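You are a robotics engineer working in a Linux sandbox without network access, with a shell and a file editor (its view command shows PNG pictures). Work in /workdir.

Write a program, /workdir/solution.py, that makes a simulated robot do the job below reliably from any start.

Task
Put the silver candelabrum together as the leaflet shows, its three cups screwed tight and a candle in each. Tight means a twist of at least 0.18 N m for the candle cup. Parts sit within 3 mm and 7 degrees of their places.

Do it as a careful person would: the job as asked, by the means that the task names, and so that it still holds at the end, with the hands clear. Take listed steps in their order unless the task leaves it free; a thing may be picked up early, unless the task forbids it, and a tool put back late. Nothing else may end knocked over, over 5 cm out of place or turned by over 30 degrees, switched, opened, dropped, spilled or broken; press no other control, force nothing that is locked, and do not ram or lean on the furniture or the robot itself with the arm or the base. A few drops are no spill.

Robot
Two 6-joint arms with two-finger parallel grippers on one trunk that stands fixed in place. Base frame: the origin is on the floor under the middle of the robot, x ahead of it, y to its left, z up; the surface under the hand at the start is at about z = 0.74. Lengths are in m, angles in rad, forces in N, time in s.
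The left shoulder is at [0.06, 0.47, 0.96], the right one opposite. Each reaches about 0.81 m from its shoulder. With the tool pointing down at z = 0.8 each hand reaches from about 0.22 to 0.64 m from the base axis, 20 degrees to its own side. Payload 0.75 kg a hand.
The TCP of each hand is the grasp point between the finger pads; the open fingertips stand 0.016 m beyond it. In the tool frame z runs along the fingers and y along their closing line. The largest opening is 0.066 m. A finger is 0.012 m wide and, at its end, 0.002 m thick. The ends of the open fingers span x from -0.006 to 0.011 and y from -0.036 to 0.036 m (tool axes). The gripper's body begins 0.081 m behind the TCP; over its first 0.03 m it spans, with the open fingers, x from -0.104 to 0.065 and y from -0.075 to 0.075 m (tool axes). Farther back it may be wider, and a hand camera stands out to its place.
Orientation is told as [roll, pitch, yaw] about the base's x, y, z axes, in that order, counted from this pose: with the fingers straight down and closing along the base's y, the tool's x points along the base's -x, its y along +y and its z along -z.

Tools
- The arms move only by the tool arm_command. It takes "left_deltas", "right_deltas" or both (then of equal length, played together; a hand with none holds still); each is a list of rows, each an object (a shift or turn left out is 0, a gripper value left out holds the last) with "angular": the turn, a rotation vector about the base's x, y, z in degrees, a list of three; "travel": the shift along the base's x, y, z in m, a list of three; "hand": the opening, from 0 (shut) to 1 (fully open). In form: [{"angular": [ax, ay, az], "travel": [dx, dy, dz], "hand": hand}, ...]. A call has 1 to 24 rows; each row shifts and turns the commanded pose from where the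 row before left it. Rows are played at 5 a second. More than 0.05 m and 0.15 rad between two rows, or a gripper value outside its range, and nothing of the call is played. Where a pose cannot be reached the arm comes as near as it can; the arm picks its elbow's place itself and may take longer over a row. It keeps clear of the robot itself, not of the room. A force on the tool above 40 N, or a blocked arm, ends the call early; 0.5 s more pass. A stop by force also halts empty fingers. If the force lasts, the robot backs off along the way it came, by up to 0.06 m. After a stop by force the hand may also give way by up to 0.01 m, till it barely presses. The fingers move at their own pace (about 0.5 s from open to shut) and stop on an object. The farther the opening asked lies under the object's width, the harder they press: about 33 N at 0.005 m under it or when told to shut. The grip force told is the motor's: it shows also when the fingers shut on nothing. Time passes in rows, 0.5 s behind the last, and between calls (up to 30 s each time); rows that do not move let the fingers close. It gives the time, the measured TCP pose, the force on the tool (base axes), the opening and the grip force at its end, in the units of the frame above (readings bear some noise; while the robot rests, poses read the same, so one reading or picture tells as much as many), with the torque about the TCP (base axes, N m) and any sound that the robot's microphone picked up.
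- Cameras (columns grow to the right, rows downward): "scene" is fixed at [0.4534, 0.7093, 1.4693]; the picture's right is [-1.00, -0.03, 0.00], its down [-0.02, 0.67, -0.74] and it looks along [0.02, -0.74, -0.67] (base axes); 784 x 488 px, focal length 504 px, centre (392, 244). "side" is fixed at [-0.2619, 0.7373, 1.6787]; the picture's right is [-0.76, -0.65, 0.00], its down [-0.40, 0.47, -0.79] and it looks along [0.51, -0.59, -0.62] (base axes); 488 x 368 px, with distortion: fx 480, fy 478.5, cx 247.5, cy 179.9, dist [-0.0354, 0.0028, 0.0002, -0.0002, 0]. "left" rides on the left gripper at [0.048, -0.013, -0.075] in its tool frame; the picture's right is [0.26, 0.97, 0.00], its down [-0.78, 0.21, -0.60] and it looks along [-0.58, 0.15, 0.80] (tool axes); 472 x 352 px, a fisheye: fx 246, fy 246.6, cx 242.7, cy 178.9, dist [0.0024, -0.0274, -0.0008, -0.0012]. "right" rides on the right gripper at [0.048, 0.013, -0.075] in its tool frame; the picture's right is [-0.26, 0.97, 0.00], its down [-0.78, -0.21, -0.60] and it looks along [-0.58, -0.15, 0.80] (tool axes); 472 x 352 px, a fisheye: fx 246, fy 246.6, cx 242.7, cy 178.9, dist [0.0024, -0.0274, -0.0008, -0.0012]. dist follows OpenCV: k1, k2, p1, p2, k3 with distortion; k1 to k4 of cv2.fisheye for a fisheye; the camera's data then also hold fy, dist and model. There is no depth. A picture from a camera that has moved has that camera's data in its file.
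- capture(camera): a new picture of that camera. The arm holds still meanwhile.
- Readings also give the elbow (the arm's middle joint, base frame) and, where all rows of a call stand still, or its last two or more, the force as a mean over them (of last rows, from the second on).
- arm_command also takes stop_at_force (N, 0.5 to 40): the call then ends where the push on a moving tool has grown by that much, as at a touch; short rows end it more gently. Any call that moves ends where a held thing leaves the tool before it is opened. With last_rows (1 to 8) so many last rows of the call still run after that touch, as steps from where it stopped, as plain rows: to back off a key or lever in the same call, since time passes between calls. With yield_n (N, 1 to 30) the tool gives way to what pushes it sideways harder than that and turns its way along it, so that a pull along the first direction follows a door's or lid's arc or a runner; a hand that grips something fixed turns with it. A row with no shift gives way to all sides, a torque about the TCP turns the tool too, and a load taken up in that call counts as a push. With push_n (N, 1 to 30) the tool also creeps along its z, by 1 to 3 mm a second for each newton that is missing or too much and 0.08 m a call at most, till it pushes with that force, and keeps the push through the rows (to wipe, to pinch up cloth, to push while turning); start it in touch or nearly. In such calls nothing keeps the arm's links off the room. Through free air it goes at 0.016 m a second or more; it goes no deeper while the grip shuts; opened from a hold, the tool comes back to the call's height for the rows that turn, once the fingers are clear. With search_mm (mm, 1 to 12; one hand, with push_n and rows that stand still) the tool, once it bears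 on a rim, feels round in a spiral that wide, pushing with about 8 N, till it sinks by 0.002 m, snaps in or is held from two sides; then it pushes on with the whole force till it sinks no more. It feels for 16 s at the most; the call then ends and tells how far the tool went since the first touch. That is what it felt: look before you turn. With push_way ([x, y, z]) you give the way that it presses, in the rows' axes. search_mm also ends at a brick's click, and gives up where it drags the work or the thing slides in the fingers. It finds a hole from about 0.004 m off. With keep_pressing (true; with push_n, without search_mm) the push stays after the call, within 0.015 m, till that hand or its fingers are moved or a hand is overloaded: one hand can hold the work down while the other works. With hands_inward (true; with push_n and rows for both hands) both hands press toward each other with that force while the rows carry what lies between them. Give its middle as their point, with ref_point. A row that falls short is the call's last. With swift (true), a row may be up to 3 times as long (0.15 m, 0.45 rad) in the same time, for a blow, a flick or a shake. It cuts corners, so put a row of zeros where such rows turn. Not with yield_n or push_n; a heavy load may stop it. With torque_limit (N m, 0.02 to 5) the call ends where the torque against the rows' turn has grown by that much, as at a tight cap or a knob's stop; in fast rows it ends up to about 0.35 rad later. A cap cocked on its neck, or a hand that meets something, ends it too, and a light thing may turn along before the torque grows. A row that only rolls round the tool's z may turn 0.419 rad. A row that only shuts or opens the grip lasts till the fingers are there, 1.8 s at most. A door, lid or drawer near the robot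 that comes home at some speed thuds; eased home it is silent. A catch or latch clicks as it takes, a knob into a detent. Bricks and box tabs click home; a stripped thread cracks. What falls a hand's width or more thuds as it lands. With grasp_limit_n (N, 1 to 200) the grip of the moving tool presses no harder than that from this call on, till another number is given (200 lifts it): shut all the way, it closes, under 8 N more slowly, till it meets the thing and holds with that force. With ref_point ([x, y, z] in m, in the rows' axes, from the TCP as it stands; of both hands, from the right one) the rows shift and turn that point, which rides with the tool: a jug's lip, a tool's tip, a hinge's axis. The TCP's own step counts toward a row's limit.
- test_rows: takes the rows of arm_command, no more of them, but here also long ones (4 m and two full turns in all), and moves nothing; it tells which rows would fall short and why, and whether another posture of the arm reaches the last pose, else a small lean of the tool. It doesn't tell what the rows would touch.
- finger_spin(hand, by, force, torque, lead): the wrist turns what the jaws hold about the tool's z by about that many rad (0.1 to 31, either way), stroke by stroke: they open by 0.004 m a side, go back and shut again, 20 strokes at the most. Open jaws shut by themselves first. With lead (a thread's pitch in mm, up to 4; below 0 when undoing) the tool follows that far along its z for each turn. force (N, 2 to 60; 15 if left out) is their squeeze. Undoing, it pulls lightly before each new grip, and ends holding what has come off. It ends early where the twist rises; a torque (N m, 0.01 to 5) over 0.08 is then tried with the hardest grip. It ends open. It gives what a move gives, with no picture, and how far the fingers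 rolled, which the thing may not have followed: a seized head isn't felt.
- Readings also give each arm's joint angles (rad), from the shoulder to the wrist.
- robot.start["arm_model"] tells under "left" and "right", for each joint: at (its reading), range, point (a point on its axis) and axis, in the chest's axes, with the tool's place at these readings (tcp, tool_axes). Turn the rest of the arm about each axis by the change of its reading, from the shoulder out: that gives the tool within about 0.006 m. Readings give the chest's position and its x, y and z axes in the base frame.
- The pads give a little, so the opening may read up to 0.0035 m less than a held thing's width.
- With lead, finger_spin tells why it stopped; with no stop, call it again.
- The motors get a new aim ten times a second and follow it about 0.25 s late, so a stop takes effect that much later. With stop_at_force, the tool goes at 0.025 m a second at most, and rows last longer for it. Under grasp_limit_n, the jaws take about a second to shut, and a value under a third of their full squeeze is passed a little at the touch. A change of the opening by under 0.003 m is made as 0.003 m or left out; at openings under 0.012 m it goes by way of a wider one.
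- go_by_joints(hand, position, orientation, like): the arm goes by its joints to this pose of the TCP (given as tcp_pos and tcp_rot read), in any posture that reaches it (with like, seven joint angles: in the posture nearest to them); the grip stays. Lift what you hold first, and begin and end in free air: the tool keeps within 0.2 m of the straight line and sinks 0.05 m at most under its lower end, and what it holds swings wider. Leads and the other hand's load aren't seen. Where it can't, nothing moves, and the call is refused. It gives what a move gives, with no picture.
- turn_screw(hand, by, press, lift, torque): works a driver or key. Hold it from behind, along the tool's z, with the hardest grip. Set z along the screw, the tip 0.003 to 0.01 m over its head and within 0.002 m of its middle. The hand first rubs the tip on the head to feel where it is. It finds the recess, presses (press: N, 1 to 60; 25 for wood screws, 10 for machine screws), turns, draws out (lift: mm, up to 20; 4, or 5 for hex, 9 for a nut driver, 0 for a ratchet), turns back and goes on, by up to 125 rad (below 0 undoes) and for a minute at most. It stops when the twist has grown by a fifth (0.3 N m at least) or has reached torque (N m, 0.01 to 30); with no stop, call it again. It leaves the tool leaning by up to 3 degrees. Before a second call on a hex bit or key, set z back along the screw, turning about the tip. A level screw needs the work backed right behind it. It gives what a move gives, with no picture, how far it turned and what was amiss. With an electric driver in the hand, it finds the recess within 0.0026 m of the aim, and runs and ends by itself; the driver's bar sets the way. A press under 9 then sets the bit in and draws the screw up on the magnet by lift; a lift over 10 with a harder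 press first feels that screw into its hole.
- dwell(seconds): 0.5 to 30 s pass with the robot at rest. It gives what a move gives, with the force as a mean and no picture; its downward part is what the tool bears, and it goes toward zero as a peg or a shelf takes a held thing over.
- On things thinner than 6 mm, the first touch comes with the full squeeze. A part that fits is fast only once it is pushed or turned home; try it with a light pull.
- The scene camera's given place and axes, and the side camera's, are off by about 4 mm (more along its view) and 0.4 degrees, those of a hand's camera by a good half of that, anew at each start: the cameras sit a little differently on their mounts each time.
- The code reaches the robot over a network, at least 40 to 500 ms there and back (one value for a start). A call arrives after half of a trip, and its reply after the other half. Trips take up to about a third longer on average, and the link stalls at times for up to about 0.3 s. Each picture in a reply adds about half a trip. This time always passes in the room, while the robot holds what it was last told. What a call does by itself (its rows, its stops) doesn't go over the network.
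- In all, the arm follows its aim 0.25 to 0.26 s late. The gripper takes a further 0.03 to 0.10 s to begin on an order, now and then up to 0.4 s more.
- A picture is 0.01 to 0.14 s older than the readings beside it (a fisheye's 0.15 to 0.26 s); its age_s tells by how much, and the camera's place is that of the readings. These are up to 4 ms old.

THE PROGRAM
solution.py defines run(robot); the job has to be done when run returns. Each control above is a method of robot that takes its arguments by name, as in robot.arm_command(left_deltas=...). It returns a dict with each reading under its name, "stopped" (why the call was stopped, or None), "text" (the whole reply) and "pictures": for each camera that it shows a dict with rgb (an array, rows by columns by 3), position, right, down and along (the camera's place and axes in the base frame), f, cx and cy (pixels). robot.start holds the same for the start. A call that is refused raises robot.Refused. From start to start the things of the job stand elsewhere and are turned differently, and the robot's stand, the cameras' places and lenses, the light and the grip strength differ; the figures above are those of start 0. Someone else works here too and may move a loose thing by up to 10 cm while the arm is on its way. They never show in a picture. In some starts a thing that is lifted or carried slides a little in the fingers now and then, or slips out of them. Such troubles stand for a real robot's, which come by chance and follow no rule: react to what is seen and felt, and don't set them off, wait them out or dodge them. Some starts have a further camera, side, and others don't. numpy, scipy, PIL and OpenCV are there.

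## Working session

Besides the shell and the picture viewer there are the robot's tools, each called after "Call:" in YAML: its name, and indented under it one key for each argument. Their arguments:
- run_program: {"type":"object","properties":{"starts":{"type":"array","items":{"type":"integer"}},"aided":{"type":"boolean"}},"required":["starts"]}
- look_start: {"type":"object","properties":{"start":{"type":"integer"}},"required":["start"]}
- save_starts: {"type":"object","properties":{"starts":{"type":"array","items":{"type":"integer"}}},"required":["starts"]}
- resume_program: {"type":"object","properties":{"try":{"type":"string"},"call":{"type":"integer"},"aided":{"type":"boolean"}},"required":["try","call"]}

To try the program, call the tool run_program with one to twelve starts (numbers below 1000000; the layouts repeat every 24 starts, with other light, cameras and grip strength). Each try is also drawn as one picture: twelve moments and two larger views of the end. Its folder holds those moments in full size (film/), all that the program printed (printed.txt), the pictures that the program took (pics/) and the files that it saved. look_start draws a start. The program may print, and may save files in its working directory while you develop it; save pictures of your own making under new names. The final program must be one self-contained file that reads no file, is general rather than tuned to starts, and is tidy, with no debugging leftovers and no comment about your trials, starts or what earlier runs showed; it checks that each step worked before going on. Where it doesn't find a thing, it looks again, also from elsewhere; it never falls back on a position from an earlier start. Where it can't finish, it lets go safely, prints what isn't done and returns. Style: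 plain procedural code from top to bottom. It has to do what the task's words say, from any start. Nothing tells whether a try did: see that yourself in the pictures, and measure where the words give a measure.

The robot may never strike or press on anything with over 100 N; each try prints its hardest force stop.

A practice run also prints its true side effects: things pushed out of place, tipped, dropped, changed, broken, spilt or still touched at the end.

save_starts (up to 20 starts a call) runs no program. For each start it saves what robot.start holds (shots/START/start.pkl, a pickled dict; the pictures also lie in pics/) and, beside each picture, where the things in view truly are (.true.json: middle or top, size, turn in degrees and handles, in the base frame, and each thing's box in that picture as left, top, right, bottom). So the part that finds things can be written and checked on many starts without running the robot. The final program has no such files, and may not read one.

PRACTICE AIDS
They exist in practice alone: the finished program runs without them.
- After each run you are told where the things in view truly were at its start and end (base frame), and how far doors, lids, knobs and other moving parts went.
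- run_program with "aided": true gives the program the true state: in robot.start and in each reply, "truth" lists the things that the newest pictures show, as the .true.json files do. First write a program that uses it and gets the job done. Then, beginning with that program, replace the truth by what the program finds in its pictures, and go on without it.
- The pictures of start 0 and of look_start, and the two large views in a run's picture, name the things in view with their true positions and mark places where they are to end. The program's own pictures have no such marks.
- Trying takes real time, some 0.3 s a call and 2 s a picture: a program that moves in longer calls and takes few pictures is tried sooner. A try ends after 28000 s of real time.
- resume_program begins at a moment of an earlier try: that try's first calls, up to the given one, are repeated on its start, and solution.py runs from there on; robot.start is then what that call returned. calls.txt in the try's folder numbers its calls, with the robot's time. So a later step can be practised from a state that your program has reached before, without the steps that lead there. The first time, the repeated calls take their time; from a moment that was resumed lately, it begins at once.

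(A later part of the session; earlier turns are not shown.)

```bash
cd /workdir && sed -n 602,1096p solution.py
```

```text
# ---------------------------------------------------------------- survey and calibration

# Poses of the left hand, mirrored for the right: x, y, z, then azimuth, lean and roll in degrees.
SURVEY = [(0.36, 0.22, 1.04, -80, 40, -120), (0.28, 0.48, 1.00, -20, 40, -120), (0.58, 0.44, 0.97, -50, 40, -120),
          (0.58, 0.24, 1.04, -80, 30, -120), (0.52, 0.20, 1.00, -50, 30, -120), (0.50, 0.04, 0.97, -90, 30, -120),
          (0.48, 0.14, 0.97, 70, 0, 0), (0.36, 0.04, 0.97, 40, 40, 120), (0.50, 0.20, 1.04, 60, 40, 120),
          (0.52, 0.16, 0.97, -80, 0, 0), (0.26, 0.02, 0.97, -20, 0, 0), (0.58, 0.44, 1.00, -60, 0, 0),
          (0.58, 0.50, 1.04, -100, 0, 0), (0.36, 0.52, 0.97, -110, 0, 0), (0.28, 0.52, 1.04, -90, 0, 0),
          (0.24, 0.34, 1.04, -30, 10, 0)]
SIDE = {"left": 1, "right": -1}


def parking(arm):
    return joints_for(arm, SHOULDER[arm] + [0.2, 0.06 * SIDE[arm], 0.1], DOWN)


def survey_joints(arm, pose):
    x, y, z, azimuth, lean, spin = pose
    side = SIDE[arm]
    return joints_for(arm, np.array([x, side * y, z]), attitude(*np.radians([side * azimuth, lean, side * spin])), 0.2)


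def survey(arm, offset):
    """Pictures of the table from all survey poses, each changed by an offset."""
    views = []
    for pose in SURVEY:
        q = survey_joints(arm, pose + offset)
        if q is not None:
            follow(arm, joint_line(arm, read_joints(arm), q), rest=2)
            views.append(take_view(arm))
    follow(arm, joint_line(arm, read_joints(arm), parking(arm)))
    return views


def plane(centre, half, step, z):
    """A level grid of points: rows run along x, columns along y."""
    xs, ys = (c + np.arange(-round(h / step), round(h / step) + 1) * step for c, h in zip(centre, half))
    return np.stack(np.meshgrid(xs, ys, [z], indexing="ij"), -1)[:, :, 0].astype(np.float32)


def learn_mat(arm, views):
    """The mat's colour in this arm's camera."""
    ground = plane((0.45, 0.0), (0.15, 0.5), 0.01, TABLE).reshape(-1, 3)
    colours = []
    for view in views:
        pixels = project(view, ground[np.linalg.norm(ground - view["origin"], axis=1) < 0.45])
        colours.append(sample(view["rgb"], pixels)[sample(view["clear"], pixels) > 0.99])
    colours = np.log(np.concatenate(colours) + 4)
    state["mat"][arm] = np.median(colours - colours[:, 1:2], axis=0) + np.median(colours[:, 1])


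def tints(view, colours):
    """How much redder, brighter and bluer than the mat some colours of a view are."""
    logs = np.log(colours + 4) - state["mat"][view["arm"]].astype(np.float32)
    return logs - logs[..., 1:2] * np.float32([1, 0, 1])


def bare_mat(view):
    red, bright, blue = np.moveaxis(tints(view, blurred(view, 0.7)), -1, 0)
    return (red < 0.11) & (np.abs(blue) < 0.14) & (bright > -0.8) & (bright < 0.6)


def grain(view, ground):
    """The mat's mottle as seen from straight above, and where it shows."""
    pixels = project(view, ground)
    mask = cv2.erode(cv2.medianBlur(bare_mat(view).astype(np.uint8), 5), np.ones((7, 7), np.uint8)) * view["clear"]
    drop = view["origin"][2] - TABLE
    shown = (sample(mask, pixels) > 0.99) & (np.linalg.norm(ground - view["origin"], axis=2) < 1.6 * drop)
    shown = shown.astype(np.float32)
    level = sample(np.log(view["rgb"].sum(2) + 10), pixels) * shown
    fine, coarse = (cv2.GaussianBlur(level, (0, 0), s) / (cv2.GaussianBlur(shown, (0, 0), s) + 1e-4) for s in (0.9, 3.5))
    shown = cv2.erode(shown, np.ones((5, 5), np.uint8)) > 0
    detail = (fine - coarse) * shown
    return np.tanh(detail / (2.5 * np.median(np.abs(detail[shown])) + 1e-6)) if shown.any() else detail, shown


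def best_shift(patch, around):
    scores = cv2.matchTemplate(around, patch, cv2.TM_CCORR)
    _, top, _, (j, i) = cv2.minMaxLoc(scores)
    if not (0 < i < len(scores) - 1 and 0 < j < len(scores) - 1):
        return None, 0.0
    under = around[i:i + len(patch), j:j + len(patch)]
    likeness = top / (np.sqrt((patch ** 2).sum() * (under ** 2).sum()) + 1e-9)
    lines = scores[i - 1:i + 2, j], scores[i, j - 1:j + 2]
    fine = np.array([0.5 * (a - c) / (a - 2 * b + c - 1e-9) for a, b, c in lines])
    return np.array([i, j]) + fine - len(scores) // 2, likeness


def mat_matches(views, half, search, step=0.0015):
    """Rays of two views that meet the same bit of mat."""
    ground = plane((0.48, 0.0), (0.33, 0.7), step, TABLE)
    grains = [grain(view, ground) for view in views]
    half, search = round(half / step), round(search / step)
    wide = half + search
    matches = []
    for i, j in itertools.product(*(range(wide, size - wide, round(1.4 * half)) for size in ground.shape[:2])):
        inner, outer = (np.s_[i - n:i + n + 1, j - n:j + n + 1] for n in (half, wide))
        seen = [k for k, (_, shown) in enumerate(grains) if shown[inner].mean() > 0.5]
        seen.sort(key=lambda k: np.linalg.norm(views[k]["origin"] - ground[i, j]))
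        for a, b in itertools.combinations(seen[:6], 2):
            shift, likeness = best_shift(grains[a][0][inner], grains[b][0][outer])
            if likeness > 0.25:
                ends = zip((a, b), (ground[i, j], ground[i, j] + spot(shift * step, 0)))
                matches.append(((a, b), [(p - views[k]["origin"]) @ views[k]["axes"] for k, p in ends], likeness))
    return tuple(np.array(column) for column in zip(*matches))


def calibrate(views):
    """Find each arm's errors from the mat's mottle, which every view has to show in the same place."""
    spread = np.tile(np.r_[[0.012] * 3, [0.04] * 3, 0.007, 0.007, [0.006] * 3, [0.004] * 3, [0.002] * 3], 2)

    def cameras(x):
        errors = dict(zip(ARMS, (x * spread).reshape(2, -1)))
        return [np.array(c) for c in zip(*(true_camera(v["arm"], v["q"], errors[v["arm"]]) for v in views))]

    def misses(x, pairs, rays):
        origins, axes = (c[pairs] for c in cameras(x))
        rays = np.einsum("npij,npj->npi", axes, rays)
        hits = origins[..., :2] + rays[..., :2] * (TABLE - origins[..., 2:]) / rays[..., 2:]
        return hits[:, 0] - hits[:, 1]

    x = np.zeros(len(spread))
    for half, search, noise in ((0.04, 0.045, 0.003), (0.036, 0.02, 0.002), (0.03, 0.007, 0.0012), (0.03, 0.004, 0.001)):
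        pairs, rays, likeness = mat_matches(views, half, search)
        for tolerance in np.geomspace(search, noise, 6):
            now = misses(x, pairs, rays)
            slopes = np.array([misses(x + 1e-3 * e, pairs, rays) - now for e in np.eye(len(x))]).reshape(len(x), -1) / 1e-3
            weights = np.repeat(likeness ** 2 / (noise * (1 + (now ** 2).sum(1) / tolerance ** 2)) ** 2, 2)
            x -= np.linalg.solve(slopes * weights @ slopes.T + np.eye(len(x)), slopes * weights @ now.ravel() + x)
        state["error"] = dict(zip(ARMS, (x * spread).reshape(2, -1)))
        for view, origin, axes in zip(views, *cameras(x)):
            view["origin"], view["axes"] = origin, axes
    return float(np.median(np.linalg.norm(now, axis=1)))

# ---------------------------------------------------------------- finding things

CORNER = np.array([0.12, -0.72, TABLE])
EXTENT = np.array([0.74, 1.44])
CELL = 0.002
LEVELS = np.arange(0.002, 0.052, 0.003)
# The tilts of its axis, in degrees, at which each part can come to rest.
RESTS = {"foot": (0,), "collar": (0, 90), "stem": (0, 100, 180), "knop": (0, 90), "branch": (90, 35, 70, 110, 145),
         "riser": (0, 90), "pan": (0, 180), "cup": (0, 86, 180), "nozzle": (0, 68, 180), "candle": (0, 90)}
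GILT = ("knop", "nozzle")
# The share of its outline that a part in plain view shows; polished and slender ones show less.
PLAIN = dict.fromkeys(RESTS, 0.78) | {"foot": 0.47, "stem": 0.58, "branch": 0.42, "pan": 0.47, "cup": 0.68}


def not_mat(view):
    return ~bare_mat(view)


def wax(view):
    return tints(view, blurred(view, 0.7))[..., 0] > 0.6


def fuse(views, shows, step, levels, reach):
    """For each cell of a grid over the table, the share of the views that show a certain colour there."""
    shape = (*np.round(EXTENT / step).astype(int), len(levels))
    votes, weights = np.zeros(shape, np.float32), np.zeros(shape, np.float32)
    for view in views:
        low, high = (np.clip(np.round((view["origin"] - CORNER + d)[:2] / step).astype(int), 0, shape[:2]) for d in (-reach, reach))
        xs, ys = (CORNER[k] + step * np.arange(low[k], high[k]) for k in (0, 1))
        cells = np.stack(np.meshgrid(xs, ys, TABLE + levels, indexing="ij"), -1).astype(np.float32)
        single = dict(view, origin=view["origin"].astype(np.float32), axes=view["axes"].astype(np.float32))
        marks = sample(np.dstack([shows(view) * view["clear"], view["clear"]]), project(single, cells))
        rays = single["origin"] - cells
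        weight = np.maximum(rays[..., 2], 0) / (rays ** 2).sum(-1) ** 1.5
        votes[low[0]:high[0], low[1]:high[1]] += weight * marks[..., 0]
        weights[low[0]:high[0], low[1]:high[1]] += weight * marks[..., 1]
    return votes / (weights + 1e-6), weights > 0


@functools.cache
def surface(kind):
    """Points all over a part, in its own axes."""
    if kind == "branch":
        line = np.insert(TUBE, 1, 0, axis=1)
        line = np.concatenate([np.linspace(a, b, 6) for a, b in zip(line, line[1:])])
        ball = TUBE_RADIUS * unit(np.array([c for c in itertools.product((-1, 0, 1), repeat=3) if any(c)]))
        half = np.concatenate([(line[:, None] + ball).reshape(-1, 3), surface("seat") + [SPAN, 0, 0]])
        return np.concatenate([surface("hub"), half, half * [-1, 1, 1]])
    corners = section(kind)
    rings = np.concatenate([np.linspace(a, b, int(np.linalg.norm(b - a) / 0.001) + 2) for a, b in zip(corners, corners[1:])])
    angles = [np.linspace(0, 2 * np.pi, int(r * 5000) + 4) for r, _ in rings]
    return np.concatenate([np.stack([r * np.cos(a), r * np.sin(a), z + 0 * a], 1) for (r, z), a in zip(rings, angles)])


def blanked(view, parts):
    """A view with some parts blanked out."""
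    pixels = project(view, np.concatenate([part["p"] + surface(part["kind"]) @ part["axes"].T for part in parts]))
    mask = np.ones(view["clear"].shape, np.uint8)
    columns, rows = np.clip(np.round(pixels).astype(int), 0, np.array(mask.shape[::-1]) - 1).T
    mask[rows, columns] = 0
    return dict(view, clear=view["clear"] * cv2.erode(mask, np.ones((9, 9), np.uint8)))


def resting(kind, xy, heading, tilt):
    """The pose of a part that rests on the table with its axis tilted toward a heading."""
    axes = rot_z(heading) @ rot_y(tilt) @ (rot_z(np.pi / 2) if kind == "branch" else np.eye(3))
    return spot(xy, TABLE - (surface(kind) @ axes[2]).min()), axes


def stencil(kind, heading, tilt):
    """Cells of the fused grid that lie on a resting part's upper side, and cells just beside it."""
    p, axes = resting(kind, (0, 0), heading, tilt)
    points = p + surface(kind) @ axes.T
    if tilt == 0 and kind in ("stem", "candle"):
        points = points[points[:, 2] > TABLE + 0.044]
    half = int(np.abs(points[:, :2]).max() / CELL) + 6
    heights = np.full((2 * half + 1,) * 2, -1.0)
    np.maximum.at(heights, tuple(np.round(points[:, :2] / CELL).astype(int).T + half), points[:, 2] - TABLE)
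    outside, nearest = ndimage.distance_transform_edt(heights < 0, return_indices=True)
    levels = np.abs(ndimage.grey_dilation(heights, 3)[tuple(nearest)][..., None] - 0.001 - LEVELS).argmin(2)
    groups = []
    for mask in (ndimage.binary_erosion(ndimage.binary_fill_holes(heights >= 0)), (outside > 1.1) & (outside < 3.1)):
        cells = np.c_[np.argwhere(mask) - half, levels[mask]]
        groups.append(cells[np.random.default_rng(0).permutation(len(cells))[:90]])
    return groups


def proposals(filled, kind, tilt):
    """The poses at which a resting part's stencil matches the fused grid, the best first."""
    border = 70
    padded = np.pad(filled, ((border, border), (border, border), (0, 0)))
    cells = np.argwhere(ndimage.maximum_filter(filled.max(2) > 0.75, 3 if tilt % 180 == 0 else 9))
    cells = cells[(np.abs(CORNER[:2] + CELL * cells - [0.5, 0]) < [0.31, 0.66]).all(1)]
    cells = cells if tilt % 180 == 0 else cells[(cells % 2 == 0).all(1)]
    strides = np.array(padded.strides) // padded.itemsize
    bases = (cells + border) @ strides[:2]
    headings = np.radians([0] if tilt % 180 == 0 else np.arange(0, 360, 4 if kind == "branch" else 15))
    scores = []
    for heading in headings:
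        on, off = (padded.ravel()[bases[:, None] + group @ strides].mean(1) for group in stencil(kind, heading, np.radians(tilt)))
        scores.append(on - off)
    best, heading = np.max(scores, 0), headings[np.argmax(scores, 0)]
    while best.max(initial=0) > 0.2:
        k = best.argmax()
        yield best[k], resting(kind, CORNER[:2] + CELL * cells[k], heading[k], np.radians(tilt))
        best[np.linalg.norm(cells - cells[k], axis=1) * CELL < 0.014] = 0


def best_views(views, p, count=4):
    """The nearest views that show a point clear of the fingers; if they are too few, also those that show it in part."""
    probes = p + 0.012 * np.r_[np.eye(3), -np.eye(3)]
    hidden = [np.sum(sample(view["clear"], project(view, probes)) < 0.99) for view in views]
    ranks = sorted((n > 0, np.linalg.norm(view["origin"] - p), k) for k, (view, n) in enumerate(zip(views, hidden)) if n < 3)
    return [views[k] for _, _, k in ranks[:count]]


def colour_fits(views, part):
    points = part["p"] + surface(part["kind"])[::37] @ part["axes"].T
    points = points[points[:, 2] > np.median(points[:, 2])]
    red, _, blue = np.median(np.concatenate([tints(v, sample(v["rgb"], project(v, points))) for v in views]), axis=0)
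    if part["kind"] == "candle":
        return red > 0.5
    return red < 0.5 and (blue < -0.02 if part["kind"] in GILT else blue > -0.06)


def upright(part):
    return part["axes"][2, 2] > 0.98 and part["kind"] != "branch"


def middle(part):
    kind = part["kind"]
    return part["p"] + part["axes"][:, 2] * (0 if kind == "branch" else 0.015 if kind == "foot" else height(kind) / 2)


def plain(part):
    """The share of its outline that a part on the table shows in plain view; the flanks of fallen metal show less."""
    return PLAIN[part["kind"]] if upright(part) or part["kind"] == "candle" else min(PLAIN[part["kind"]], 0.5)


def resting_freedom(part):
    """How a part on the table is free to differ from its pose, and whether its flanks are needed to tell."""
    if part["kind"] == "branch":
        return loose([0.003, 0.003, 0.002], [0.1, 0.03, 0.03], part["axes"]), True
    if abs(part["axes"][2, 2]) > 0.98:
        return loose([0.003, 0.003, 0.0005]), part["kind"] == "stem" or not upright(part)
    across = unit(np.cross(UP, part["axes"][:, 2]))
    return loose([0.003, 0.003, 0.0007], [0, 0.06, 0.15], np.c_[np.cross(across, UP), across, UP], middle(part) - part["p"]), True


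def refit(views, part, slack):
    """Fit a part that rests on the table. Returns it with the share of its outline that the views confirm."""
    freedom, flanks = resting_freedom(part)
    (p, axes), share, count = fit(views, part["kind"], (part["p"], part["axes"]), freedom, slack, flanks)
    return dict(part, p=p, axes=axes, share=share if count > 15 else 0.0)


def overlap(a, b):
    """Whether two finds are so close that they have to be the same thing."""
    return gap(middle(a), middle(b)) < 0.6 * sum(radius("hub" if p["kind"] == "branch" else p["kind"]) for p in (a, b))


def choose(finds, wanted, least):
    """The best finds that are apart, as many as wanted of each kind, that show at least a fraction of a plain view."""
    chosen = []
    for part in sorted(finds, key=lambda p: -p["merit"]):
        room = sum(p["kind"] == part["kind"] for p in chosen) < wanted[part["kind"]]
        shown = min(part["share"], part["merit"] - 0.2) / plain(part)
        if room and shown > least and not any(overlap(part, p) for p in chosen):
            chosen.append(part)
    return chosen


def find_parts(views, wanted, least):
    """The best matches on the table for so many parts of each kind.

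    Poorer proposals and unusual rests are tried only for kinds that are still missing.
    """
    metal = fuse(views, not_mat, CELL, LEVELS, 0.33)[0]
    red = fuse(views, wax, CELL, LEVELS, 0.33)[0] if "candle" in wanted else None
    finds = []

    def missing(kind):
        return sum(p["kind"] == kind for p in choose(finds, wanted, 0.78)) < wanted[kind]

    for stage, kind in itertools.product(range(5), wanted):
        for tilt in RESTS[kind][stage:stage + 1] if missing(kind) else ():
            tries = 4 if kind in ("foot", "branch") else 12 + 2 * wanted[kind]
            for rank, (match, (p, axes)) in enumerate(proposals(red if kind == "candle" else metal, kind, tilt)):
                if rank >= tries * (5 if missing(kind) else 1):
                    break
                part = {"kind": kind, "p": p, "axes": axes}
                near = best_views(views, middle(part), 6 if kind == "branch" else 4)
                if len(near) > 1:
                    part = refit(near, refit(near, part, 0.005), 0.003)
                    doubts = 0.3 * (not colour_fits(near, part)) + 0.05 * (stage > 0)
                    finds.append(dict(part, merit=part["share"] + 0.5 * match - doubts))
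    return choose(finds, wanted, least)

# ---------------------------------------------------------------- room to move

VOXEL = 0.006
HEIGHTS = np.arange(50) * VOXEL
LEAFLET_SLOPE = 2.0
RACK_HEIGHT = 0.024
NO_POSTS = np.zeros((0, 5))


def box(xs, ys, zs, step=0.016):
    """Points on the faces of a box."""
    grid = np.stack(np.meshgrid(*(np.linspace(a, b, int((b - a) / step) + 2) for a, b in (xs, ys, zs))), -1).reshape(-1, 3)
    return grid[((grid == grid.min(0)) | (grid == grid.max(0))).any(1)]


BODY = np.concatenate([box((0.03, 0.063), (-0.033, 0.033), (-0.1, -0.063)), box((-0.03, 0.03), (-0.074, 0.074), (-0.11, -0.08)),
                       box((-0.104, -0.03), (-0.028, 0.028), (-0.14, -0.082)),
                       box((-0.036, 0.036), (-0.036, 0.036), (-0.24, -0.11), 0.025)])
FINGER = np.concatenate([np.linspace(FINGER_TIP[:4], FINGER_TIP[4:8], 8).reshape(-1, 3),
                         np.linspace(KNUCKLE[:4], KNUCKLE[8:], 4).reshape(-1, 3)])


def posts(part):
    """Upright cylinders that enclose a part, as rows of x, y, radius, bottom and top."""
    kind, p, axes = part["kind"], part["p"], part["axes"]
    if kind == "foot":
        return np.array([[*p[:2], r, p[2], p[2] + h] for r, h in ((0.0623, 0.008), (0.045, 0.026), (0.003, height(kind)))])
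    if kind == "branch":
        half = [(x, 0, z, 0.005) for x, z in TUBE] + [(SPAN, 0, 0.006, 0.011), (SPAN, 0, 0.021, 0.004)]
        balls = np.r_[half, half * np.array([-1, 1, 1, 1]), [(0, 0, 0, 0.0115)]]
    elif abs(axes[2, 2]) > 0.98:
        return np.array([[*p[:2], radius(kind), *sorted([p[2], p[2] + axes[2, 2] * height(kind)])]])
    else:
        balls = np.array([(0, 0, z, radius(kind)) for z in np.linspace(0.2, 0.8, 4) * height(kind)])
    centres, r = p + balls[:, :3] @ axes.T, balls[:, 3]
    return np.c_[centres[:, :2], r, centres[:, 2] - r, centres[:, 2] + r]


def all_posts(parts):
    return np.concatenate([NO_POSTS] + [posts(part) for part in parts])


def map_room(views, parts):
    """Distances to everything that is no part of the job, and on the mat to its edge and to what stands on it."""
    filled, seen = fuse(views, not_mat, VOXEL, HEIGHTS + 0.002, 0.45)
    cells = CORNER[:2] + VOXEL * np.stack(np.indices(filled.shape[:2]), -1)
    labels, _ = ndimage.label(ndimage.binary_opening((filled[..., 0] < 0.3) & seen[..., 0], iterations=2))
    mat = np.argwhere(labels == np.bincount(labels[labels > 0]).argmax())
    on_mat = cv2.fillConvexPoly(np.zeros(labels.shape, np.uint8), cv2.convexHull(mat[:, ::-1].astype(np.int32)), 1) > 0
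    standing = (filled > 0.8) & (np.cumsum(filled, 2) > 0.78 * np.arange(1, len(HEIGHTS) + 1))
    tops = np.where(standing, HEIGHTS, -1.0).max(2)
    for x, y, r, _, _ in all_posts(parts):
        tops[np.linalg.norm(cells - [x, y], axis=2) < r + 0.009] = -1
    tops = ndimage.grey_opening(tops, 2)
    labels, _ = ndimage.label(tops > 0.01)
    for label, (xs, ys) in enumerate(ndimage.find_objects(labels), 1):
        depth, length, thing = VOXEL * (xs.stop - xs.start), VOXEL * (ys.stop - ys.start), labels == label
        if CORNER[0] + VOXEL * xs.start > 0.58 and length > 0.25:
            tops[thing] = np.minimum(tops, 0.02 + LEAFLET_SLOPE * VOXEL * np.cumsum(thing, 0))[thing]
        elif 0.12 < length < 0.21 and depth < 0.075:
            tops[thing] = np.minimum(tops[thing], RACK_HEIGHT)
    tops[~on_mat & (cells[..., 0] < 0.4)] = 0.006
    tops[cells[..., 0] < 0.18] = 0.096
    solid_cells = HEIGHTS <= tops[..., None] + 1e-6
    state["room"] = (ndimage.distance_transform_edt(~solid_cells) - ndimage.distance_transform_edt(solid_cells)) * VOXEL - 0.003
    state["floor"] = ndimage.distance_transform_edt(on_mat & (tops < 0)) * VOXEL


def floor_room(spots):
    return ndimage.map_coordinates(state["floor"], (np.atleast_2d(spots)[:, :2] - CORNER[:2]).T / VOXEL, order=1)


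def from_fixed(points):
    inside = ndimage.map_coordinates(state["room"], (points - CORNER).T / VOXEL, order=1, mode="nearest")
    return inside + np.maximum(points[:, 2] - TABLE - HEIGHTS[-1], 0)


def from_posts(points, obstacles, limit=0.04):
    """From each point to the nearest post, below zero inside it."""
    low, high = points.min(0) - limit, points.max(0) + limit
    reach = obstacles[:, 2:3]
    near = ((obstacles[:, :2] + reach > low[:2]) & (obstacles[:, :2] - reach < high[:2])).all(1) & (obstacles[:, 4] > low[2])
    x, y, r, bottom, top = obstacles[near].T[..., None]
    beside = np.hypot(points[:, 0] - x, points[:, 1] - y) - r
    above = np.maximum(points[:, 2] - top, bottom - points[:, 2])
    apart = np.hypot(np.maximum(beside, 0), np.maximum(above, 0)) + np.minimum(np.maximum(beside, above), 0)
    return apart.min(0, initial=limit)


def as_held(arm, held, q=None):
    """The held part as it is in the room."""
    p, axes = true_pose(arm, read_joints(arm) if q is None else q)
    return {"kind": held["kind"], "p": p + axes @ held["p"], "axes": axes @ held["axes"]}


def in_tool(held):
    """A sample of a held part's points."""
    points = surface(held["kind"])
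    return held["p"] + points[::len(points) // (200 if held["kind"] == "branch" else 70)] @ held["axes"].T


def clearance(arm, postures, width, obstacles, held=None):
    """The least room that an arm, and what it holds, has in these postures.

    The map overstates fixed things, so a finger inside its outskirts counts as cramped, not as blocked.
    """
    finger = FINGER + [0, width / 2, 0]
    points = np.concatenate([BODY, finger, finger * [1, -1, 1]] + ([in_tool(held)] if held else []))
    body = np.arange(len(points)) < len(BODY)
    least = 0.04
    for q in postures:
        p, axes = true_pose(arm, q)
        placed = p + points @ axes.T
        fixed, heights = from_fixed(placed), placed[:, 2] - TABLE
        fixed = np.where(body, np.minimum(fixed, heights - 0.005), np.minimum(np.maximum(fixed, 0.005 + fixed / 6), 10 * heights))
        forearm = np.linspace(*links(arm, q)[:2], 12)
        least = min(least, fixed.min(), (from_posts(placed, obstacles) - 0.005 * body).min(),
                    np.minimum(from_fixed(forearm), from_posts(forearm, obstacles, 0.08)).min() - 0.04)
    return float(least)


def raised(arm, q, rise):
    """Joint readings with the tool higher: straight up if the arm can, else by tipping it at the shoulder."""
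    p, axes = true_pose(arm, q)
    higher = joints_for(arm, p + UP * rise, axes, 0.03)
    if higher is not None and np.abs(higher - q).max() < 0.9:
        return higher
    return q - np.array([0, rise / max(gap(p, SHOULDER[arm]), 0.25), 0, 0, 0, 0])


def backed(arm, q, distance):
    """Joint readings with the tool drawn back along its fingers, if the arm can."""
    p, axes = true_pose(arm, q)
    back = joints_for(arm, p - distance * axes[:, 2], axes, 0.03)
    return back if back is not None and np.abs(back - q).max() < 0.9 else q


def route(arm, start, goal, width, obstacles, held=None):
    """Corners of a joint path that rises as little as it must to keep clear of things; None if there is no such path.

    Under an overhang it goes out or in along the fingers.
    """
    @functools.cache
    def room(a, b):
        a, b = np.array(a), np.array(b)
        count = int(np.abs((b - a) * [30, 30, 20, 8, 12, 8]).max()) + 2
        return clearance(arm, np.linspace(a, b, count), width, obstacles, held)

    def moved(how, q, distance):
        return tuple(how(arm, np.array(q), distance)) if distance else q

    start, goal = tuple(start), tuple(goal)
    leaving, arriving = (min(room(q, q) - 0.003, 0.012) for q in (start, goal))
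    rises = sorted(itertools.product((0, 0.03, 0.06, 0.1, 0.15, 0.2, 0.26), repeat=2), key=lambda r: r[0] + r[1] + max(r))
    for (out, into), margin, (up, down) in itertools.product(itertools.product((0, 0.1), repeat=2), (0.02, 0.008), rises):
        first, last = moved(backed, start, out), moved(backed, goal, into)
        a, b = moved(raised, first, up), moved(raised, last, down)
        legs = ((start, first, leaving), (last, goal, arriving), (first, a, leaving), (b, last, arriving),
                (a, a, margin), (b, b, margin), (a, b, margin))
        if all(room(here, there) >= needed for here, there, needed in legs):
            return [np.array(q) for q in dict.fromkeys((start, first, a, b, last, goal))]
    return None
```

```bash
cd /workdir && sed -n 1097,1600p solution.py
```

```text
# ---------------------------------------------------------------- planning

ORDER = ("collar", "stem", "knop", "branch", "riser", "pan", "cup", "nozzle", "candle")
TRIPLE = ORDER[5:]
# Heights over the foot's underside: where a part ends on the middle socket, and where it begins to slide on.
SEAT = {"collar": 0.026, "stem": 0.042, "knop": 0.090, "branch": 0.117, "riser": 0.126, "pan": 0.152, "cup": 0.154,
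        "nozzle": 0.174, "candle": 0.168}
ROD_TOP = 0.1635
MOUTH = dict.fromkeys(ORDER, ROD_TOP) | {"branch": 0.1725, "nozzle": 0.190, "candle": 0.196}
OUTER_DROP = 0.022
# Where a part is gripped: the height on its axis, the place for it on the pads (x and z), and its width there.
GRIP = {"foot": (0.07, 0.003, 0.002, 0.006), "collar": (0.011, 0.003, 0.008, 0.036), "stem": (0.019, 0.003, 0.006, 0.038),
        "knop": (0.0105, 0.003, 0.008, 0.032), "branch": (0.0, 0.003, 0.008, 0.025), "riser": (0.014, 0.003, 0.008, 0.024),
        "pan": (0.0095, 0.003, 0.008, 0.053), "cup": (0.022, 0.0005, 0.007, 0.034), "nozzle": (0.0195, 0.003, 0.008, 0.040),
        "candle": (0.045, 0.003, 0.004, 0.020)}
# How much higher a far part is gripped with the fingertips, and at the very end of the arm's reach.
HIGHER = {"cup": (0.008, 0.015), "candle": (0.014, 0.02), "riser": (0.005, 0.011)}
# Parts that are turned over by letting them go on edge, at this tilt in degrees.
TIPPED = {"pan": 80, "nozzle": 84}
HOVER = 0.035
LANE = 0.073
SWEEP = 0.15
HEADINGS = np.radians(np.arange(0, 360, 15))


def sockets(kind):
    return (0, 1, 2) if kind in TRIPLE else (0,)


def socket_places(site, heading):
    """Where each socket's heights are counted from."""
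    along = SPAN * rot_z(heading)[:, 0]
    return [spot(site, TABLE), spot(site, TABLE - OUTER_DROP) + along, spot(site, TABLE - OUTER_DROP) - along]


def set_sockets(site, heading):
    state.update(heading=heading, sockets=socket_places(site, heading))


def seated(kind, index):
    axes = rot_z(state["heading"]) if kind == "branch" else np.eye(3)
    return {"kind": kind, "p": state["sockets"][index] + UP * SEAT[kind], "axes": axes}


def world_now(*without):
    parts = [part for part in state["loose"] + [state["foot"]] if not any(part is w for w in without)]
    return all_posts(parts + [seated(*place) for place in state["done"]])


def world_then(kind, index, part):
    """The obstacles at the time when a part is due on a socket."""
    stage = ORDER.index(kind)
    built = [seated(k, i) for k in ORDER[:stage + 1] for i in sockets(k) if (k, i) != (kind, index)]
    loose_parts = [p for p in state["loose"] if p is not part and ORDER.index(p["kind"]) >= stage]
    return all_posts(built + loose_parts + [dict(state["foot"], p=state["sockets"][0])])


def settled(kind, xy, axes):
    """A part that was let go in some attitude, at the nearest tilt at which it can rest."""
    x, y, z = axes[:, 2]
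    tilt = np.radians(min(RESTS[kind], key=lambda rest: abs(np.radians(rest) - np.arccos(np.clip(z, -1, 1)))))
    p, axes = resting(kind, xy, np.arctan2(y, x) * (tilt > 0), tilt)
    return {"kind": kind, "p": p, "axes": axes}


def grips(part):
    """The ways to grip a part: a class, the tool's attitude in the part's axes, the pad point, the width and a cost."""
    kind = part["kind"]
    _, x, z, width = GRIP[kind]
    pad, options = np.array([x, 0, z]), []
    if kind == "branch":
        for azimuth, swing, roll in itertools.product((90, -90), (0, 20, -20, 35, -35), (90, -90)):
            turned = attitude(*np.radians([azimuth + swing, 90, roll]))
            options.append((("faces", azimuth, swing, roll), turned, np.array([x, 0, 0.0205]), 0.018, abs(swing) / 40))
        for azimuth, lean in itertools.product((0, 20, -20, 160, 180, -160), (0, 15, -15, 30)):
            options.append((("flanks", azimuth, lean), attitude(*np.radians([azimuth, lean])), pad, width, abs(lean) / 30))
    elif upright(part):
        for lean, azimuth in itertools.product((0, 20, 35, 45), HEADINGS):
            options.append((("full", lean), attitude(azimuth, np.radians(lean)), pad, width, 0.0))
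        high, highest = HIGHER.get(kind, (0.0, 0.003))
        outward = [bearing(arm, part["p"]) + aside for arm in ARMS for aside in (0, -0.08, 0.08)]
        for name, leans, azimuths, higher, cost in (("tips", range(35, 61, 5), np.radians(np.arange(-90, 91, 10)), high, 2.5),
                                                    ("rim", np.arange(45, 58, 1.5), outward, highest, 8.0)):
            for lean, azimuth in itertools.product(leans, azimuths):
                turned = part["axes"].T @ attitude(azimuth, np.radians(lean))
                options.append(((name, lean), turned, np.array([x, 0, 0.0115]) - higher * turned[2], width, cost))
    else:
        for lean, azimuth in itertools.product(range(-175, 181, 5), (0, np.pi)):
            options.append((("lying", lean), attitude(azimuth, np.radians(lean)), pad, width, 0.0))
    return options


def strain(q):
    """How awkward a posture is: near a limit, or so stretched that the joints stick."""
    margin = np.minimum(q - JOINT_LOW, JOINT_HIGH - q)
    return float(np.exp(-margin / [0.2, 0.1, 0.3, 0.2, 0.15, 0.3]) @ [1, 2.1, 3, 0.5, 1.8, 0.3])


def judge(arm, p, axes, width, obstacles, rise, limit=np.inf):
    """The cost of coming straight down to a pose; infinite if the arm can't, the hand has no room or it passes a limit."""
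    joints = [joints_for(arm, p + UP * h, axes) for h in (0, rise)]
    if joints[0] is None or joints[1] is None or np.abs(joints[0] - joints[1]).max() > 0.7:
        return np.inf
    cost = max(map(strain, joints))
    if cost >= limit:
        return np.inf
    room = clearance(arm, np.linspace(*joints, 3), width, obstacles)
    return cost + 2.5 * np.exp(-room / 0.007) + (0.004 / room) ** 2 if room > 0.001 else np.inf


def grasp(part, arm, grip):
    """The tool's pose for a grip on a part, with the fingertips kept off the table, and how the part then sits in it."""
    _, turned, pad, width, _ = grip
    axes, opened = part["axes"] @ turned, min(width + (0.024 if width < 0.01 else 0.015), OPEN)
    p = part["p"] + GRIP[part["kind"]][0] * part["axes"][:, 2] - axes @ pad
    lowest = p[2] + min(((FINGER_TIP + [0, opened / 2, 0]) * [1, side, 1] @ axes[2]).min() for side in (1, -1))
    p = p + axes[:, 2] * min(lowest - TABLE - 0.0014, 0) / max(-axes[2, 2], 0.5)
    return {"arm": arm, "grip": grip, "p": p, "axes": axes, "open": opened,
            "rise": max(0.04, posts(part)[:, 4].max() + 0.018 - lowest),
            "held": {"kind": part["kind"], "p": (part["p"] - p) @ axes, "axes": turned.T}}


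def ways_up(part):
    """Poses that look the same for a fallen part: spun about its axis, and end for end if it is symmetric."""
    if upright(part) or part["kind"] == "branch":
        return [part]
    spins = HEADINGS[:12] if part["axes"][2, 2] < -0.98 else (0, 0.35, -0.35)
    ways = [dict(part, axes=part["axes"] @ rot_z(spin)) for spin in spins]
    if part["kind"] in ("collar", "knop", "riser"):
        ways += [dict(way, p=way["p"] + height(way["kind"]) * way["axes"][:, 2], axes=way["axes"] * [-1, 1, -1]) for way in ways]
    return ways


def has_way(pick, obstacles):
    """Whether the hand can get to a grasp at all."""
    arm = pick["arm"]
    q = joints_for(arm, pick["p"] + UP * pick["rise"], pick["axes"])
    return (clearance(arm, [raised(arm, q, rise) for rise in (0.03, 0.06, 0.1, 0.15)], pick["open"], obstacles) > 0.012
            or route(arm, parking(arm), q, pick["open"], obstacles) is not None)


def pickups(part, obstacles, choices=grips):
    """The cheapest grasp of each class for each arm; one that was already tried on the part at this place costs more."""
    best, tried = {}, [key for place, key in state["tried"] if gap(place, part["p"]) < 0.01]
    for way, lying in enumerate(ways_up(part)):
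        for arm, grip in itertools.product(ARMS, choices(lying)):
            if (lying["axes"] @ grip[1])[2, 2] > -0.5 or gap(part["p"], SHOULDER[arm]) > 0.82:
                continue
            pick, key = dict(grasp(lying, arm, grip), way=way), (arm, grip[0])
            limit, own = best[key]["cost"] if key in best else np.inf, grip[4] + 2 * tried.count(key)
            pick["cost"] = own + judge(arm, pick["p"], pick["axes"], pick["open"], obstacles, pick["rise"], limit - own)
            if pick["cost"] < limit:
                best[key] = pick
    return sorted((pick for pick in best.values() if has_way(pick, obstacles)), key=lambda pick: pick["cost"])


def holding(held, p, axes):
    """The tool's pose that brings a held part to a pose."""
    tool_axes = axes @ held["axes"].T
    return p - tool_axes @ held["p"], tool_axes


def placement(pick, p, axes, obstacles, rise, extra=lambda heading, pose: 0.0):
    """The cheapest heading at which to bring a held part down to a pose. Returns the cost and the part's axes."""
    best = np.inf, axes
    for heading in HEADINGS:
        turned = rot_z(heading) @ axes
        pose = holding(pick["held"], p, turned)
        cost = judge(pick["arm"], *pose, pick["open"], obstacles, rise, best[0])
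        if cost < best[0] and from_posts(pose[0] + UP * rise + in_tool(pick["held"]) @ pose[1].T, obstacles).min() > 0.004:
            best = min(best, (cost + extra(heading, pose), turned), key=lambda option: option[0])
    return best


def heading_cost(site, heading):
    """How hard the outer sockets are to reach with the fingers straight down, should the branch turn a little."""
    cost = 0.0
    for slip in (-0.35, 0, 0.35):
        for place in socket_places(site, heading + slip)[1:]:
            cost += min(np.exp((gap(place, SHOULDER[arm]) - 0.55) / 0.02) + 0.3 * (arm != state["busy"]) for arm in ARMS)
    return float(cost)


def mounting(pick, index, obstacles):
    """The cost of putting a held part on a socket, and the part's axes as it goes on."""
    kind, arm, base = pick["held"]["kind"], pick["arm"], state["sockets"][index]
    lean = np.degrees(np.arccos(np.clip(-pick["held"]["axes"][2, 2], -1, 1)))
    if kind == "cup" and lean > 8:
        return np.inf, np.eye(3)

    def extra(heading, pose):
        if kind == "branch":
            return heading_cost(base, heading)
        if kind == "cup":
            return 0.3 * abs(joints_for(arm, *pose)[5] + 2.2)
        return 0.02 * abs(lean - 35) if kind in ORDER[:2] else 0.012 * lean

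    low = max(SEAT[kind], MOUTH[kind] - 0.02)
    return placement(pick, base + UP * low, np.eye(3), obstacles, MOUTH[kind] + HOVER - low, extra)


def direct(part, index, known):
    """The cheapest way for one arm to take a part straight to a socket; `known` keeps the mountings worked out so far."""
    obstacles = world_then(part["kind"], index, part)
    best = {"total": np.inf}
    for pick in pickups(part, obstacles):
        if pick["cost"] < best["total"]:
            key = index, pick["arm"], pick["grip"][0]
            if key not in known:
                cost, goal = mounting(pick, index, obstacles)
                known[key] = cost, goal @ pick["held"]["axes"].T
            cost, tool_axes = known[key]
            best = min(best, dict(pick, total=pick["cost"] + cost, goal=tool_axes @ pick["held"]["axes"]), key=lambda p: p["total"])
    return best


def assignment(kind):
    """Pair the loose parts of a kind with its empty sockets. Gives (part, socket, plan) in the order of the sockets."""
    parts, known = [p for p in state["loose"] if p["kind"] == kind], {}
    empty = [i for i in sockets(kind) if (kind, i) not in state["done"]][:len(parts)]
    plans = [{i: direct(part, i, known) for i in empty} for part in parts]

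    def cost(k, i):
        return min(plans[k][i]["total"], 20 + gap(parts[k]["p"], state["sockets"][i]))

    order = min(itertools.permutations(range(len(parts)), len(empty)), key=lambda o: sum(map(cost, o, empty)))
    return [(parts[k], i, plans[k][i]) for k, i in zip(order, empty)]


def free_spots(kind, arm, goal_arm, obstacles):
    """Open places on the mat that one arm can reach, those first that suit the other arm too."""
    spots = plane((0.46, 0.0), (0.22, 0.56), 0.01, TABLE).reshape(-1, 3).astype(float)
    size = 0.03 if kind == "branch" else radius(kind)
    apart = np.hypot(*(spots[:, None, :2] - obstacles[:, :2]).T).T - obstacles[:, 2] - 0.02 * (obstacles[:, 4] > 0.8)
    room = np.minimum(apart.min(1), floor_room(spots)) - size
    own, next_one = (np.linalg.norm((spots - SHOULDER[a])[:, :2], axis=1) for a in (arm, goal_arm))
    cost = 3 * np.exp(-room / 0.025) + np.exp((own - 0.66) / 0.03) + ((next_one - 0.44) / 0.14) ** 2 + 99 * (room < 0.008)
    cost[np.linalg.norm((spots - state["sockets"][0])[:, :2], axis=1) < SWEEP + 0.015] = 99
    found = []
    while len(found) < 10 and cost.min() < 20:
        found.append((cost.min(), spots[cost.argmin()]))
        cost[np.linalg.norm(spots - found[-1][1], axis=1) < 0.035] = 99
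    return found


def rest_costs(kind, p, axes, obstacles):
    """For each heading: how cramped a part would be at rest there, and how hard to stand up if it lies."""
    costs = {}
    for heading in HEADINGS:
        part = {"kind": kind, "p": p, "axes": rot_z(heading) @ axes}
        points = in_tool(part)
        room = min(from_posts(points, obstacles).min(), floor_room(points).min())
        costs[heading] = np.exp(-room / 0.015) if room > 0.004 else np.inf
        if room > 0.004 and not upright(part) and kind not in ("branch", "pan"):
            picks = [grasp(part, arm, grip) for arm in ARMS for grip in grips(part) if abs(grip[0][1]) == 45]
            costs[heading] += 2 * min([6] + [judge(k["arm"], k["p"], k["axes"], k["open"], obstacles, k["rise"], 6) for k in picks])
    return costs


def relay_at(part, index, picks, tilt, keep_clear):
    """The best way to put a part down elsewhere with its axis at a tilt."""
    kind, known = part["kind"], {}
    now = world_now(part)
    later = np.r_[now, world_then(kind, index, part), keep_clear]
    goal_arm = min(ARMS, key=lambda arm: gap(SHOULDER[arm], state["sockets"][index]))
    best = {"total": np.inf}
    for arm in {pick["arm"] for pick in picks}:
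        goals = ARMS if (kind in ORDER[:5] or tilt) and arm != goal_arm else (goal_arm,)
        for spot_cost, place in sorted((s for goal in goals for s in free_spots(kind, arm, goal, later)), key=lambda s: s[0]):
            if spot_cost > best["total"] or gap(place, part["p"]) < 0.03 and upright(part):
                continue
            p, axes = resting(kind, place, 0.0, tilt)
            p[2] += 0.008 * (kind in TIPPED and tilt != 0)
            extra = rest_costs(kind, p, axes, now)
            options = [(pick["cost"] + cost, pick, turned) for pick in [k for k in picks if k["arm"] == arm][:26]
                       for cost, turned in [placement(pick, p, axes, now, pick["rise"], lambda heading, _: extra[heading])]]
            cost, pick, turned = min(options, key=lambda option: option[0])
            if spot_cost + cost < best["total"]:
                before = dict(part)
                part.update(p=p, axes=turned)
                onward = 12 + 20 * gap(place, SHOULDER[goal_arm])
                onward = min(onward, direct(part, index, known)["total"]) if upright(part) or kind == "branch" else 0.0
                part.update(before)
                best = min(best, dict(pick, total=spot_cost + cost + onward, rest=(p, turned)), key=lambda b: b["total"])
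    return best


def relay(part, index, keep_clear=NO_POSTS):
    """A grasp and a resting pose that bring a part nearer to going on its socket; None if there is none.

    A fallen part that can't be stood up at once is laid on its side first.
    """
    kind, picks = part["kind"], pickups(part, world_now(part))
    side = TIPPED.get(kind, RESTS[kind][1])
    for tilt in (90,) if kind == "branch" else (0,) if upright(part) else (10 * (kind == "cup"), side, -side):
        plan = relay_at(part, index, picks, np.radians(tilt), keep_clear)
        if plan["total"] < np.inf:
            return plan
    return None


def blockers(part):
    """The loose parts in the way of a part's best grasp, nearest first, and the room that this grasp needs."""
    others = [p for p in state["loose"] if p is not part]
    for pick in pickups(part, world_now(part, *others))[:1]:
        q = joints_for(pick["arm"], pick["p"], pick["axes"])
        lane = [[*(pick["p"] - back * pick["axes"][:, 2])[:2], 0.06, TABLE, 0.8] for back in (0, 0.06, 0.12, 0.18)]
        near = [p for p in others if clearance(pick["arm"], [q], pick["open"], posts(p)) < min(
            0.006, clearance(pick["arm"], [q], pick["open"], NO_POSTS))]
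        return sorted(near, key=lambda p: gap(p["p"], part["p"])), np.array(lane)
    return [], NO_POSTS


def next_relay(part, index, keep_clear=NO_POSTS, depth=3):
    """The part to move next so that a part gets nearer to its socket, and the plan for that; None if there is none."""
    plan = relay(part, index, keep_clear)
    if plan is not None:
        return part, plan
    in_the_way, lane = blockers(part) if depth else ([], NO_POSTS)
    for neighbour in in_the_way:
        move = next_relay(neighbour, 0, np.r_[keep_clear, lane], depth - 1)
        if move is not None:
            return move
    return None


def from_lane(points, start, ends):
    """How far each point is from the line between a start and each end, seen from above."""
    ways, offsets = (ends - start)[:, None, :2], (points - start)[None, :, :2]
    along = np.clip((ways * offsets).sum(2) / ((ways ** 2).sum(2) + 1e-9), 0, 1)
    return np.linalg.norm(offsets - along[..., None] * ways, axis=2)


def choose_site():
    """Where to build: well within one arm's reach, near the other's, with room around and few parts in the foot's way."""
    foot, parts = spot(state["foot"]["p"], TABLE), state["loose"]
    state["busy"] = min(ARMS, key=lambda arm: sum(gap(p["p"], SHOULDER[arm]) for p in parts if p["kind"] in TRIPLE))
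    sites = np.r_[plane((0.4, 0.0), (0.12, 0.3), 0.01, TABLE).reshape(-1, 3), [foot]]
    near, far = (np.linalg.norm((sites - SHOULDER[arm])[:, :2], axis=1) for arm in (state["busy"], other(state["busy"])))
    cost = ((near - 0.47) / 0.035) ** 2 + np.exp((far - 0.63) / 0.03) + np.exp((0.33 - sites[:, 0]) / 0.02)
    cost += 3 * np.exp((0.075 - np.min([floor_room(foot + f * (sites - foot)) for f in np.linspace(0.2, 1, 9)], 0)) / 0.01)
    for pieces in map(posts, parts):
        cost += 0.6 * ((from_lane(pieces[:, :3], foot, sites) - pieces[:, 2]).min(1) < LANE)
        cost += 0.4 * np.exp((pieces[-1, 2] - np.linalg.norm(sites[:, :2] - pieces[-1, :2], axis=1)) / 0.08)
    cost[-1] -= 1.0
    site = sites[cost.argmin()]
    set_sockets(site, min(HEADINGS, key=lambda heading: heading_cost(site, heading)))


def sliding_grips(part):
    """The ways to grip a part for sliding it, in the form of grips: the foot by its rod, the branch by a tube."""
    if part["kind"] == "foot":
        _, x, z, width = GRIP["foot"]
        return [(("rod", lean, k), attitude(azimuth, np.radians(lean)), np.array([x, 0, z]), width, 0.0)
                for lean in (45, 55) for k, azimuth in enumerate(HEADINGS)]
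    options = []
    for side, k, way, lean in itertools.product((1, -1), range(3, 12), (1, -1), (30, 45)):
        before, point, after = np.insert(TUBE[k - 1:k + 2], 1, 0, axis=1) * [side, 1, 1]
        x, y, _ = way * part["axes"] @ (after - before)
        turned = part["axes"].T @ attitude(np.arctan2(y, x), np.radians(lean))
        options.append((("tube", side, lean), turned, np.array([0.003, 0, 0.006]) - point @ turned, 0.011, 0.1 * k))
    return options


def slide_ends(part):
    """The poses to slide a part to, with their costs: the foot to the site, the branch to where its hub can be gripped."""
    if part["kind"] == "foot":
        return [(state["sockets"][0], rot_z(swing), abs(swing) / 2) for swing in (0, -0.5, 0.5)]
    inward = min((spot(SHOULDER[arm] - part["p"], 0) for arm in ARMS), key=np.linalg.norm)
    ends = []
    for distance, aside, swing in itertools.product((0.04, 0.07, 0.1, 0.14), (0, -0.6, 0.6), (0, -0.35, 0.35, -0.7, 0.7)):
        end = dict(part, p=part["p"] + distance * rot_z(aside) @ unit(inward), axes=rot_z(swing) @ part["axes"])
        if floor_room(in_tool(end)).min() > 0.003:
            ends += [(end["p"], end["axes"], pick["cost"] + 5 * distance + abs(swing)) for pick in pickups(end, NO_POSTS)[:1]]
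    return sorted(ends, key=lambda end: end[2])


def plan_slide(part):
    """The best way to slide a part over the mat, with the parts in its way and the room that it needs."""
    others, best = [p for p in state["loose"] if p is not part], {"total": np.inf}
    standing = posts(state["foot"])[2:] if part is state["foot"] else world_now(*state["loose"])
    for pick, (p, axes, cost) in itertools.product(pickups(part, standing, sliding_grips), slide_ends(part)):
        arm, end = pick["arm"], holding(pick["held"], p, axes)
        path = straight_line(arm, (pick["p"], pick["axes"]), end, 0.02) if pick["cost"] + cost < best["total"] else None
        if path is None:
            continue
        swept = all_posts(as_held(arm, pick["held"], q) for q in path)
        cost += pick["cost"] + max(map(strain, path)) + judge(arm, *end, pick["open"], NO_POSTS, pick["rise"])
        cost += 20 * (part["kind"] == "branch" and (floor_room(swept) - swept[:, 2])[len(swept) // 4:].min() < 0)
        if cost < best["total"] and clearance(arm, path, pick["open"], NO_POSTS) > 0.005:
            lane = swept * [1, 1, 1, 0, 0] + [0, 0, 0.011, TABLE - 0.1, TABLE + 0.1]
            in_the_way = [p for p in others if from_posts(in_tool(p), lane).min() < 0
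                          or clearance(arm, path, pick["open"], posts(p)) < 0.008]
            hand = [[*carried(arm, -back * UP, q)[:2], LANE, TABLE, TABLE + 0.03] for q in path for back in (0, 0.07, 0.14)]
            plan = dict(pick, total=cost + 1.5 * len(in_the_way), end=end, in_the_way=in_the_way, lane=np.r_[lane, hand])
            best = min(best, plan, key=lambda option: option["total"])
    return best


def next_slide(part):
    """The slide of a part or, before that, the move of a part in its way; None if neither can be done."""
    plan = plan_slide(part)
    if plan["total"] == np.inf:
        return None
    if not plan["in_the_way"]:
        return part, plan
    return next(filter(None, (next_relay(neighbour, 0, plan["lane"]) for neighbour in plan["in_the_way"])), None)

# ---------------------------------------------------------------- getting about and looking closely

def travel(arm, goal, width, obstacles, held=None):
    """Take an arm to a posture by a clear way; empty fingers open to a width as it starts."""
    corners = None if goal is None else route(arm, read_joints(arm), goal, width, obstacles, held)
    if corners is None:
        raise RuntimeError("the " + arm + " arm has no clear way")
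    path = [q for a, b in zip(corners, corners[1:]) for q in joint_line(arm, a, b)]
    follow(arm, path, None if held else width, rest=2)


def park(arm):
    if np.abs(read_joints(arm) - parking(arm)).max() > 0.1:
        travel(arm, parking(arm), OPEN, world_now())


def rise_to(arm, z, **options):
    """Lift the tool straight up to a height, or as nearly straight as the arm can."""
    p, axes = tool(arm)
    if z > p[2] + 0.002 and not glide(arm, spot(p, z), axes, 0.012, **options):
        q = read_joints(arm)
        follow(arm, joint_line(arm, q, raised(arm, q, z - p[2]), 0.012), **options)


def look_at(arm, place, obstacles):
    """Two pictures of a place from different sides."""
    options = []
    for azimuth, lean, distance in itertools.product(HEADINGS, (0.1, 0.45), (0.11, 0.14, 0.17)):
        axes = attitude(azimuth, lean)
        q = joints_for(arm, place - axes @ [-0.02, 0, distance], axes)
        if q is not None:
            options.append((strain(q) + 0.3 * np.abs(q - read_joints(arm)).sum() + 20 * distance, azimuth, q))
    views, used = [], []
    for _, azimuth, q in sorted(options, key=lambda option: option[0]):
        if len(views) < 2 and all(np.cos(azimuth - a) < 0.3 for a in used) and clearance(arm, [q], OPEN, obstacles) > 0.02:
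            travel(arm, q, OPEN, obstacles)
            views.append(take_view(arm))
            used.append(azimuth)
    return views


def best_fit(views, kind, poses, freedom):
    """The best of the fits from several starting poses, the first one preferred, and the share of it confirmed."""
    fits = [fit(views, kind, pose, freedom, 0.003, True) for pose in poses]
    merits = [share * min(count / 20, 1) * (0.85 if k else 1) for k, (_, share, count) in enumerate(fits)]
    pose, share, count = fits[int(np.argmax(merits))]
    return pose, share * min(count / 20, 1)


def check_grip(pick):
    if abs(opening(pick["arm"]) - pick["width"]) > 0.003:
        raise RuntimeError("the " + pick["held"]["kind"] + " has turned over in the fingers or left them")


def check_hold(pick, views):
    """Correct where the held part sits in the fingers, in case it has slid or swung."""
    check_grip(pick)
    held, local, starts = pick["held"], [], []
    for view in views:
        p, axes = true_pose(view["arm"], view["q"])
        local.append(dict(view, origin=(view["origin"] - p) @ axes, axes=axes.T @ view["axes"],
                          clear=within_lens(view) if pick["width"] > 0.024 else view["clear"]))
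    kind, pinch, shifts = held["kind"], GRIP[held["kind"]][0] * held["axes"][:, 2], shifts_within([0.008, 0, 0.008])
    for swing in np.linspace(-0.6, 0.6, 21):
        p, axes = held["p"] + pinch - rot_y(swing) @ pinch, rot_y(swing) @ held["axes"]
        scores = edge_scores(local, kind, (p, axes), shifts, True) - 8 * np.linalg.norm(shifts, axis=1) - 0.15 * abs(swing)
        starts.append((scores.max(), p + shifts[scores.argmax()], axes))
    poses = [(held["p"], held["axes"])] + [start[1:] for start in sorted(starts, key=lambda start: -start[0])[:4]]
    (p, axes), share = best_fit(local, kind, poses, loose([0.001, 0.0003, 0.001], [0, 0.02, 0], about=pinch))
    if share > (0.2 if kind == "branch" else 0.27):
        held.update(p=p, axes=axes)


# ---------------------------------------------------------------- taking and setting down

def doubt(place, complaint):
    """Ask for a new survey, unless the last one was made for this very place and has confirmed it."""
    if not any(np.linalg.norm(place - earlier) < 0.005 for earlier in state["doubted"]):
        state["doubted"].append(place)
        raise RuntimeError(complaint)


def bore_contrast(view, centre):
    """How much a spot differs in colour from a level ring round it."""
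    ring = np.stack([np.cos(HEADINGS), np.sin(HEADINGS), 0 * HEADINGS], 1)
    inside, around = (np.median(sample(view["rgb"], project(view, centre + r * ring)), axis=0) for r in (0.001, 0.006))
    return np.linalg.norm(inside - around)


def still_there(arm, part):
    """A part as the hand above it sees it. Only the height of its bore tells an overturned pan from an upright one."""
    views, kind, offset = [take_view(arm)], part["kind"], 0.0
    if kind == "foot":
        kind, offset = "rod", UP * (ROD_TOP - height("rod"))
    model = settled(kind, part["p"], np.eye(3)) if kind == "pan" else part
    (p, axes), share = locate(views, kind, (model["p"] + offset, model["axes"]), shifts_within([0.01, 0.01, 0]),
```

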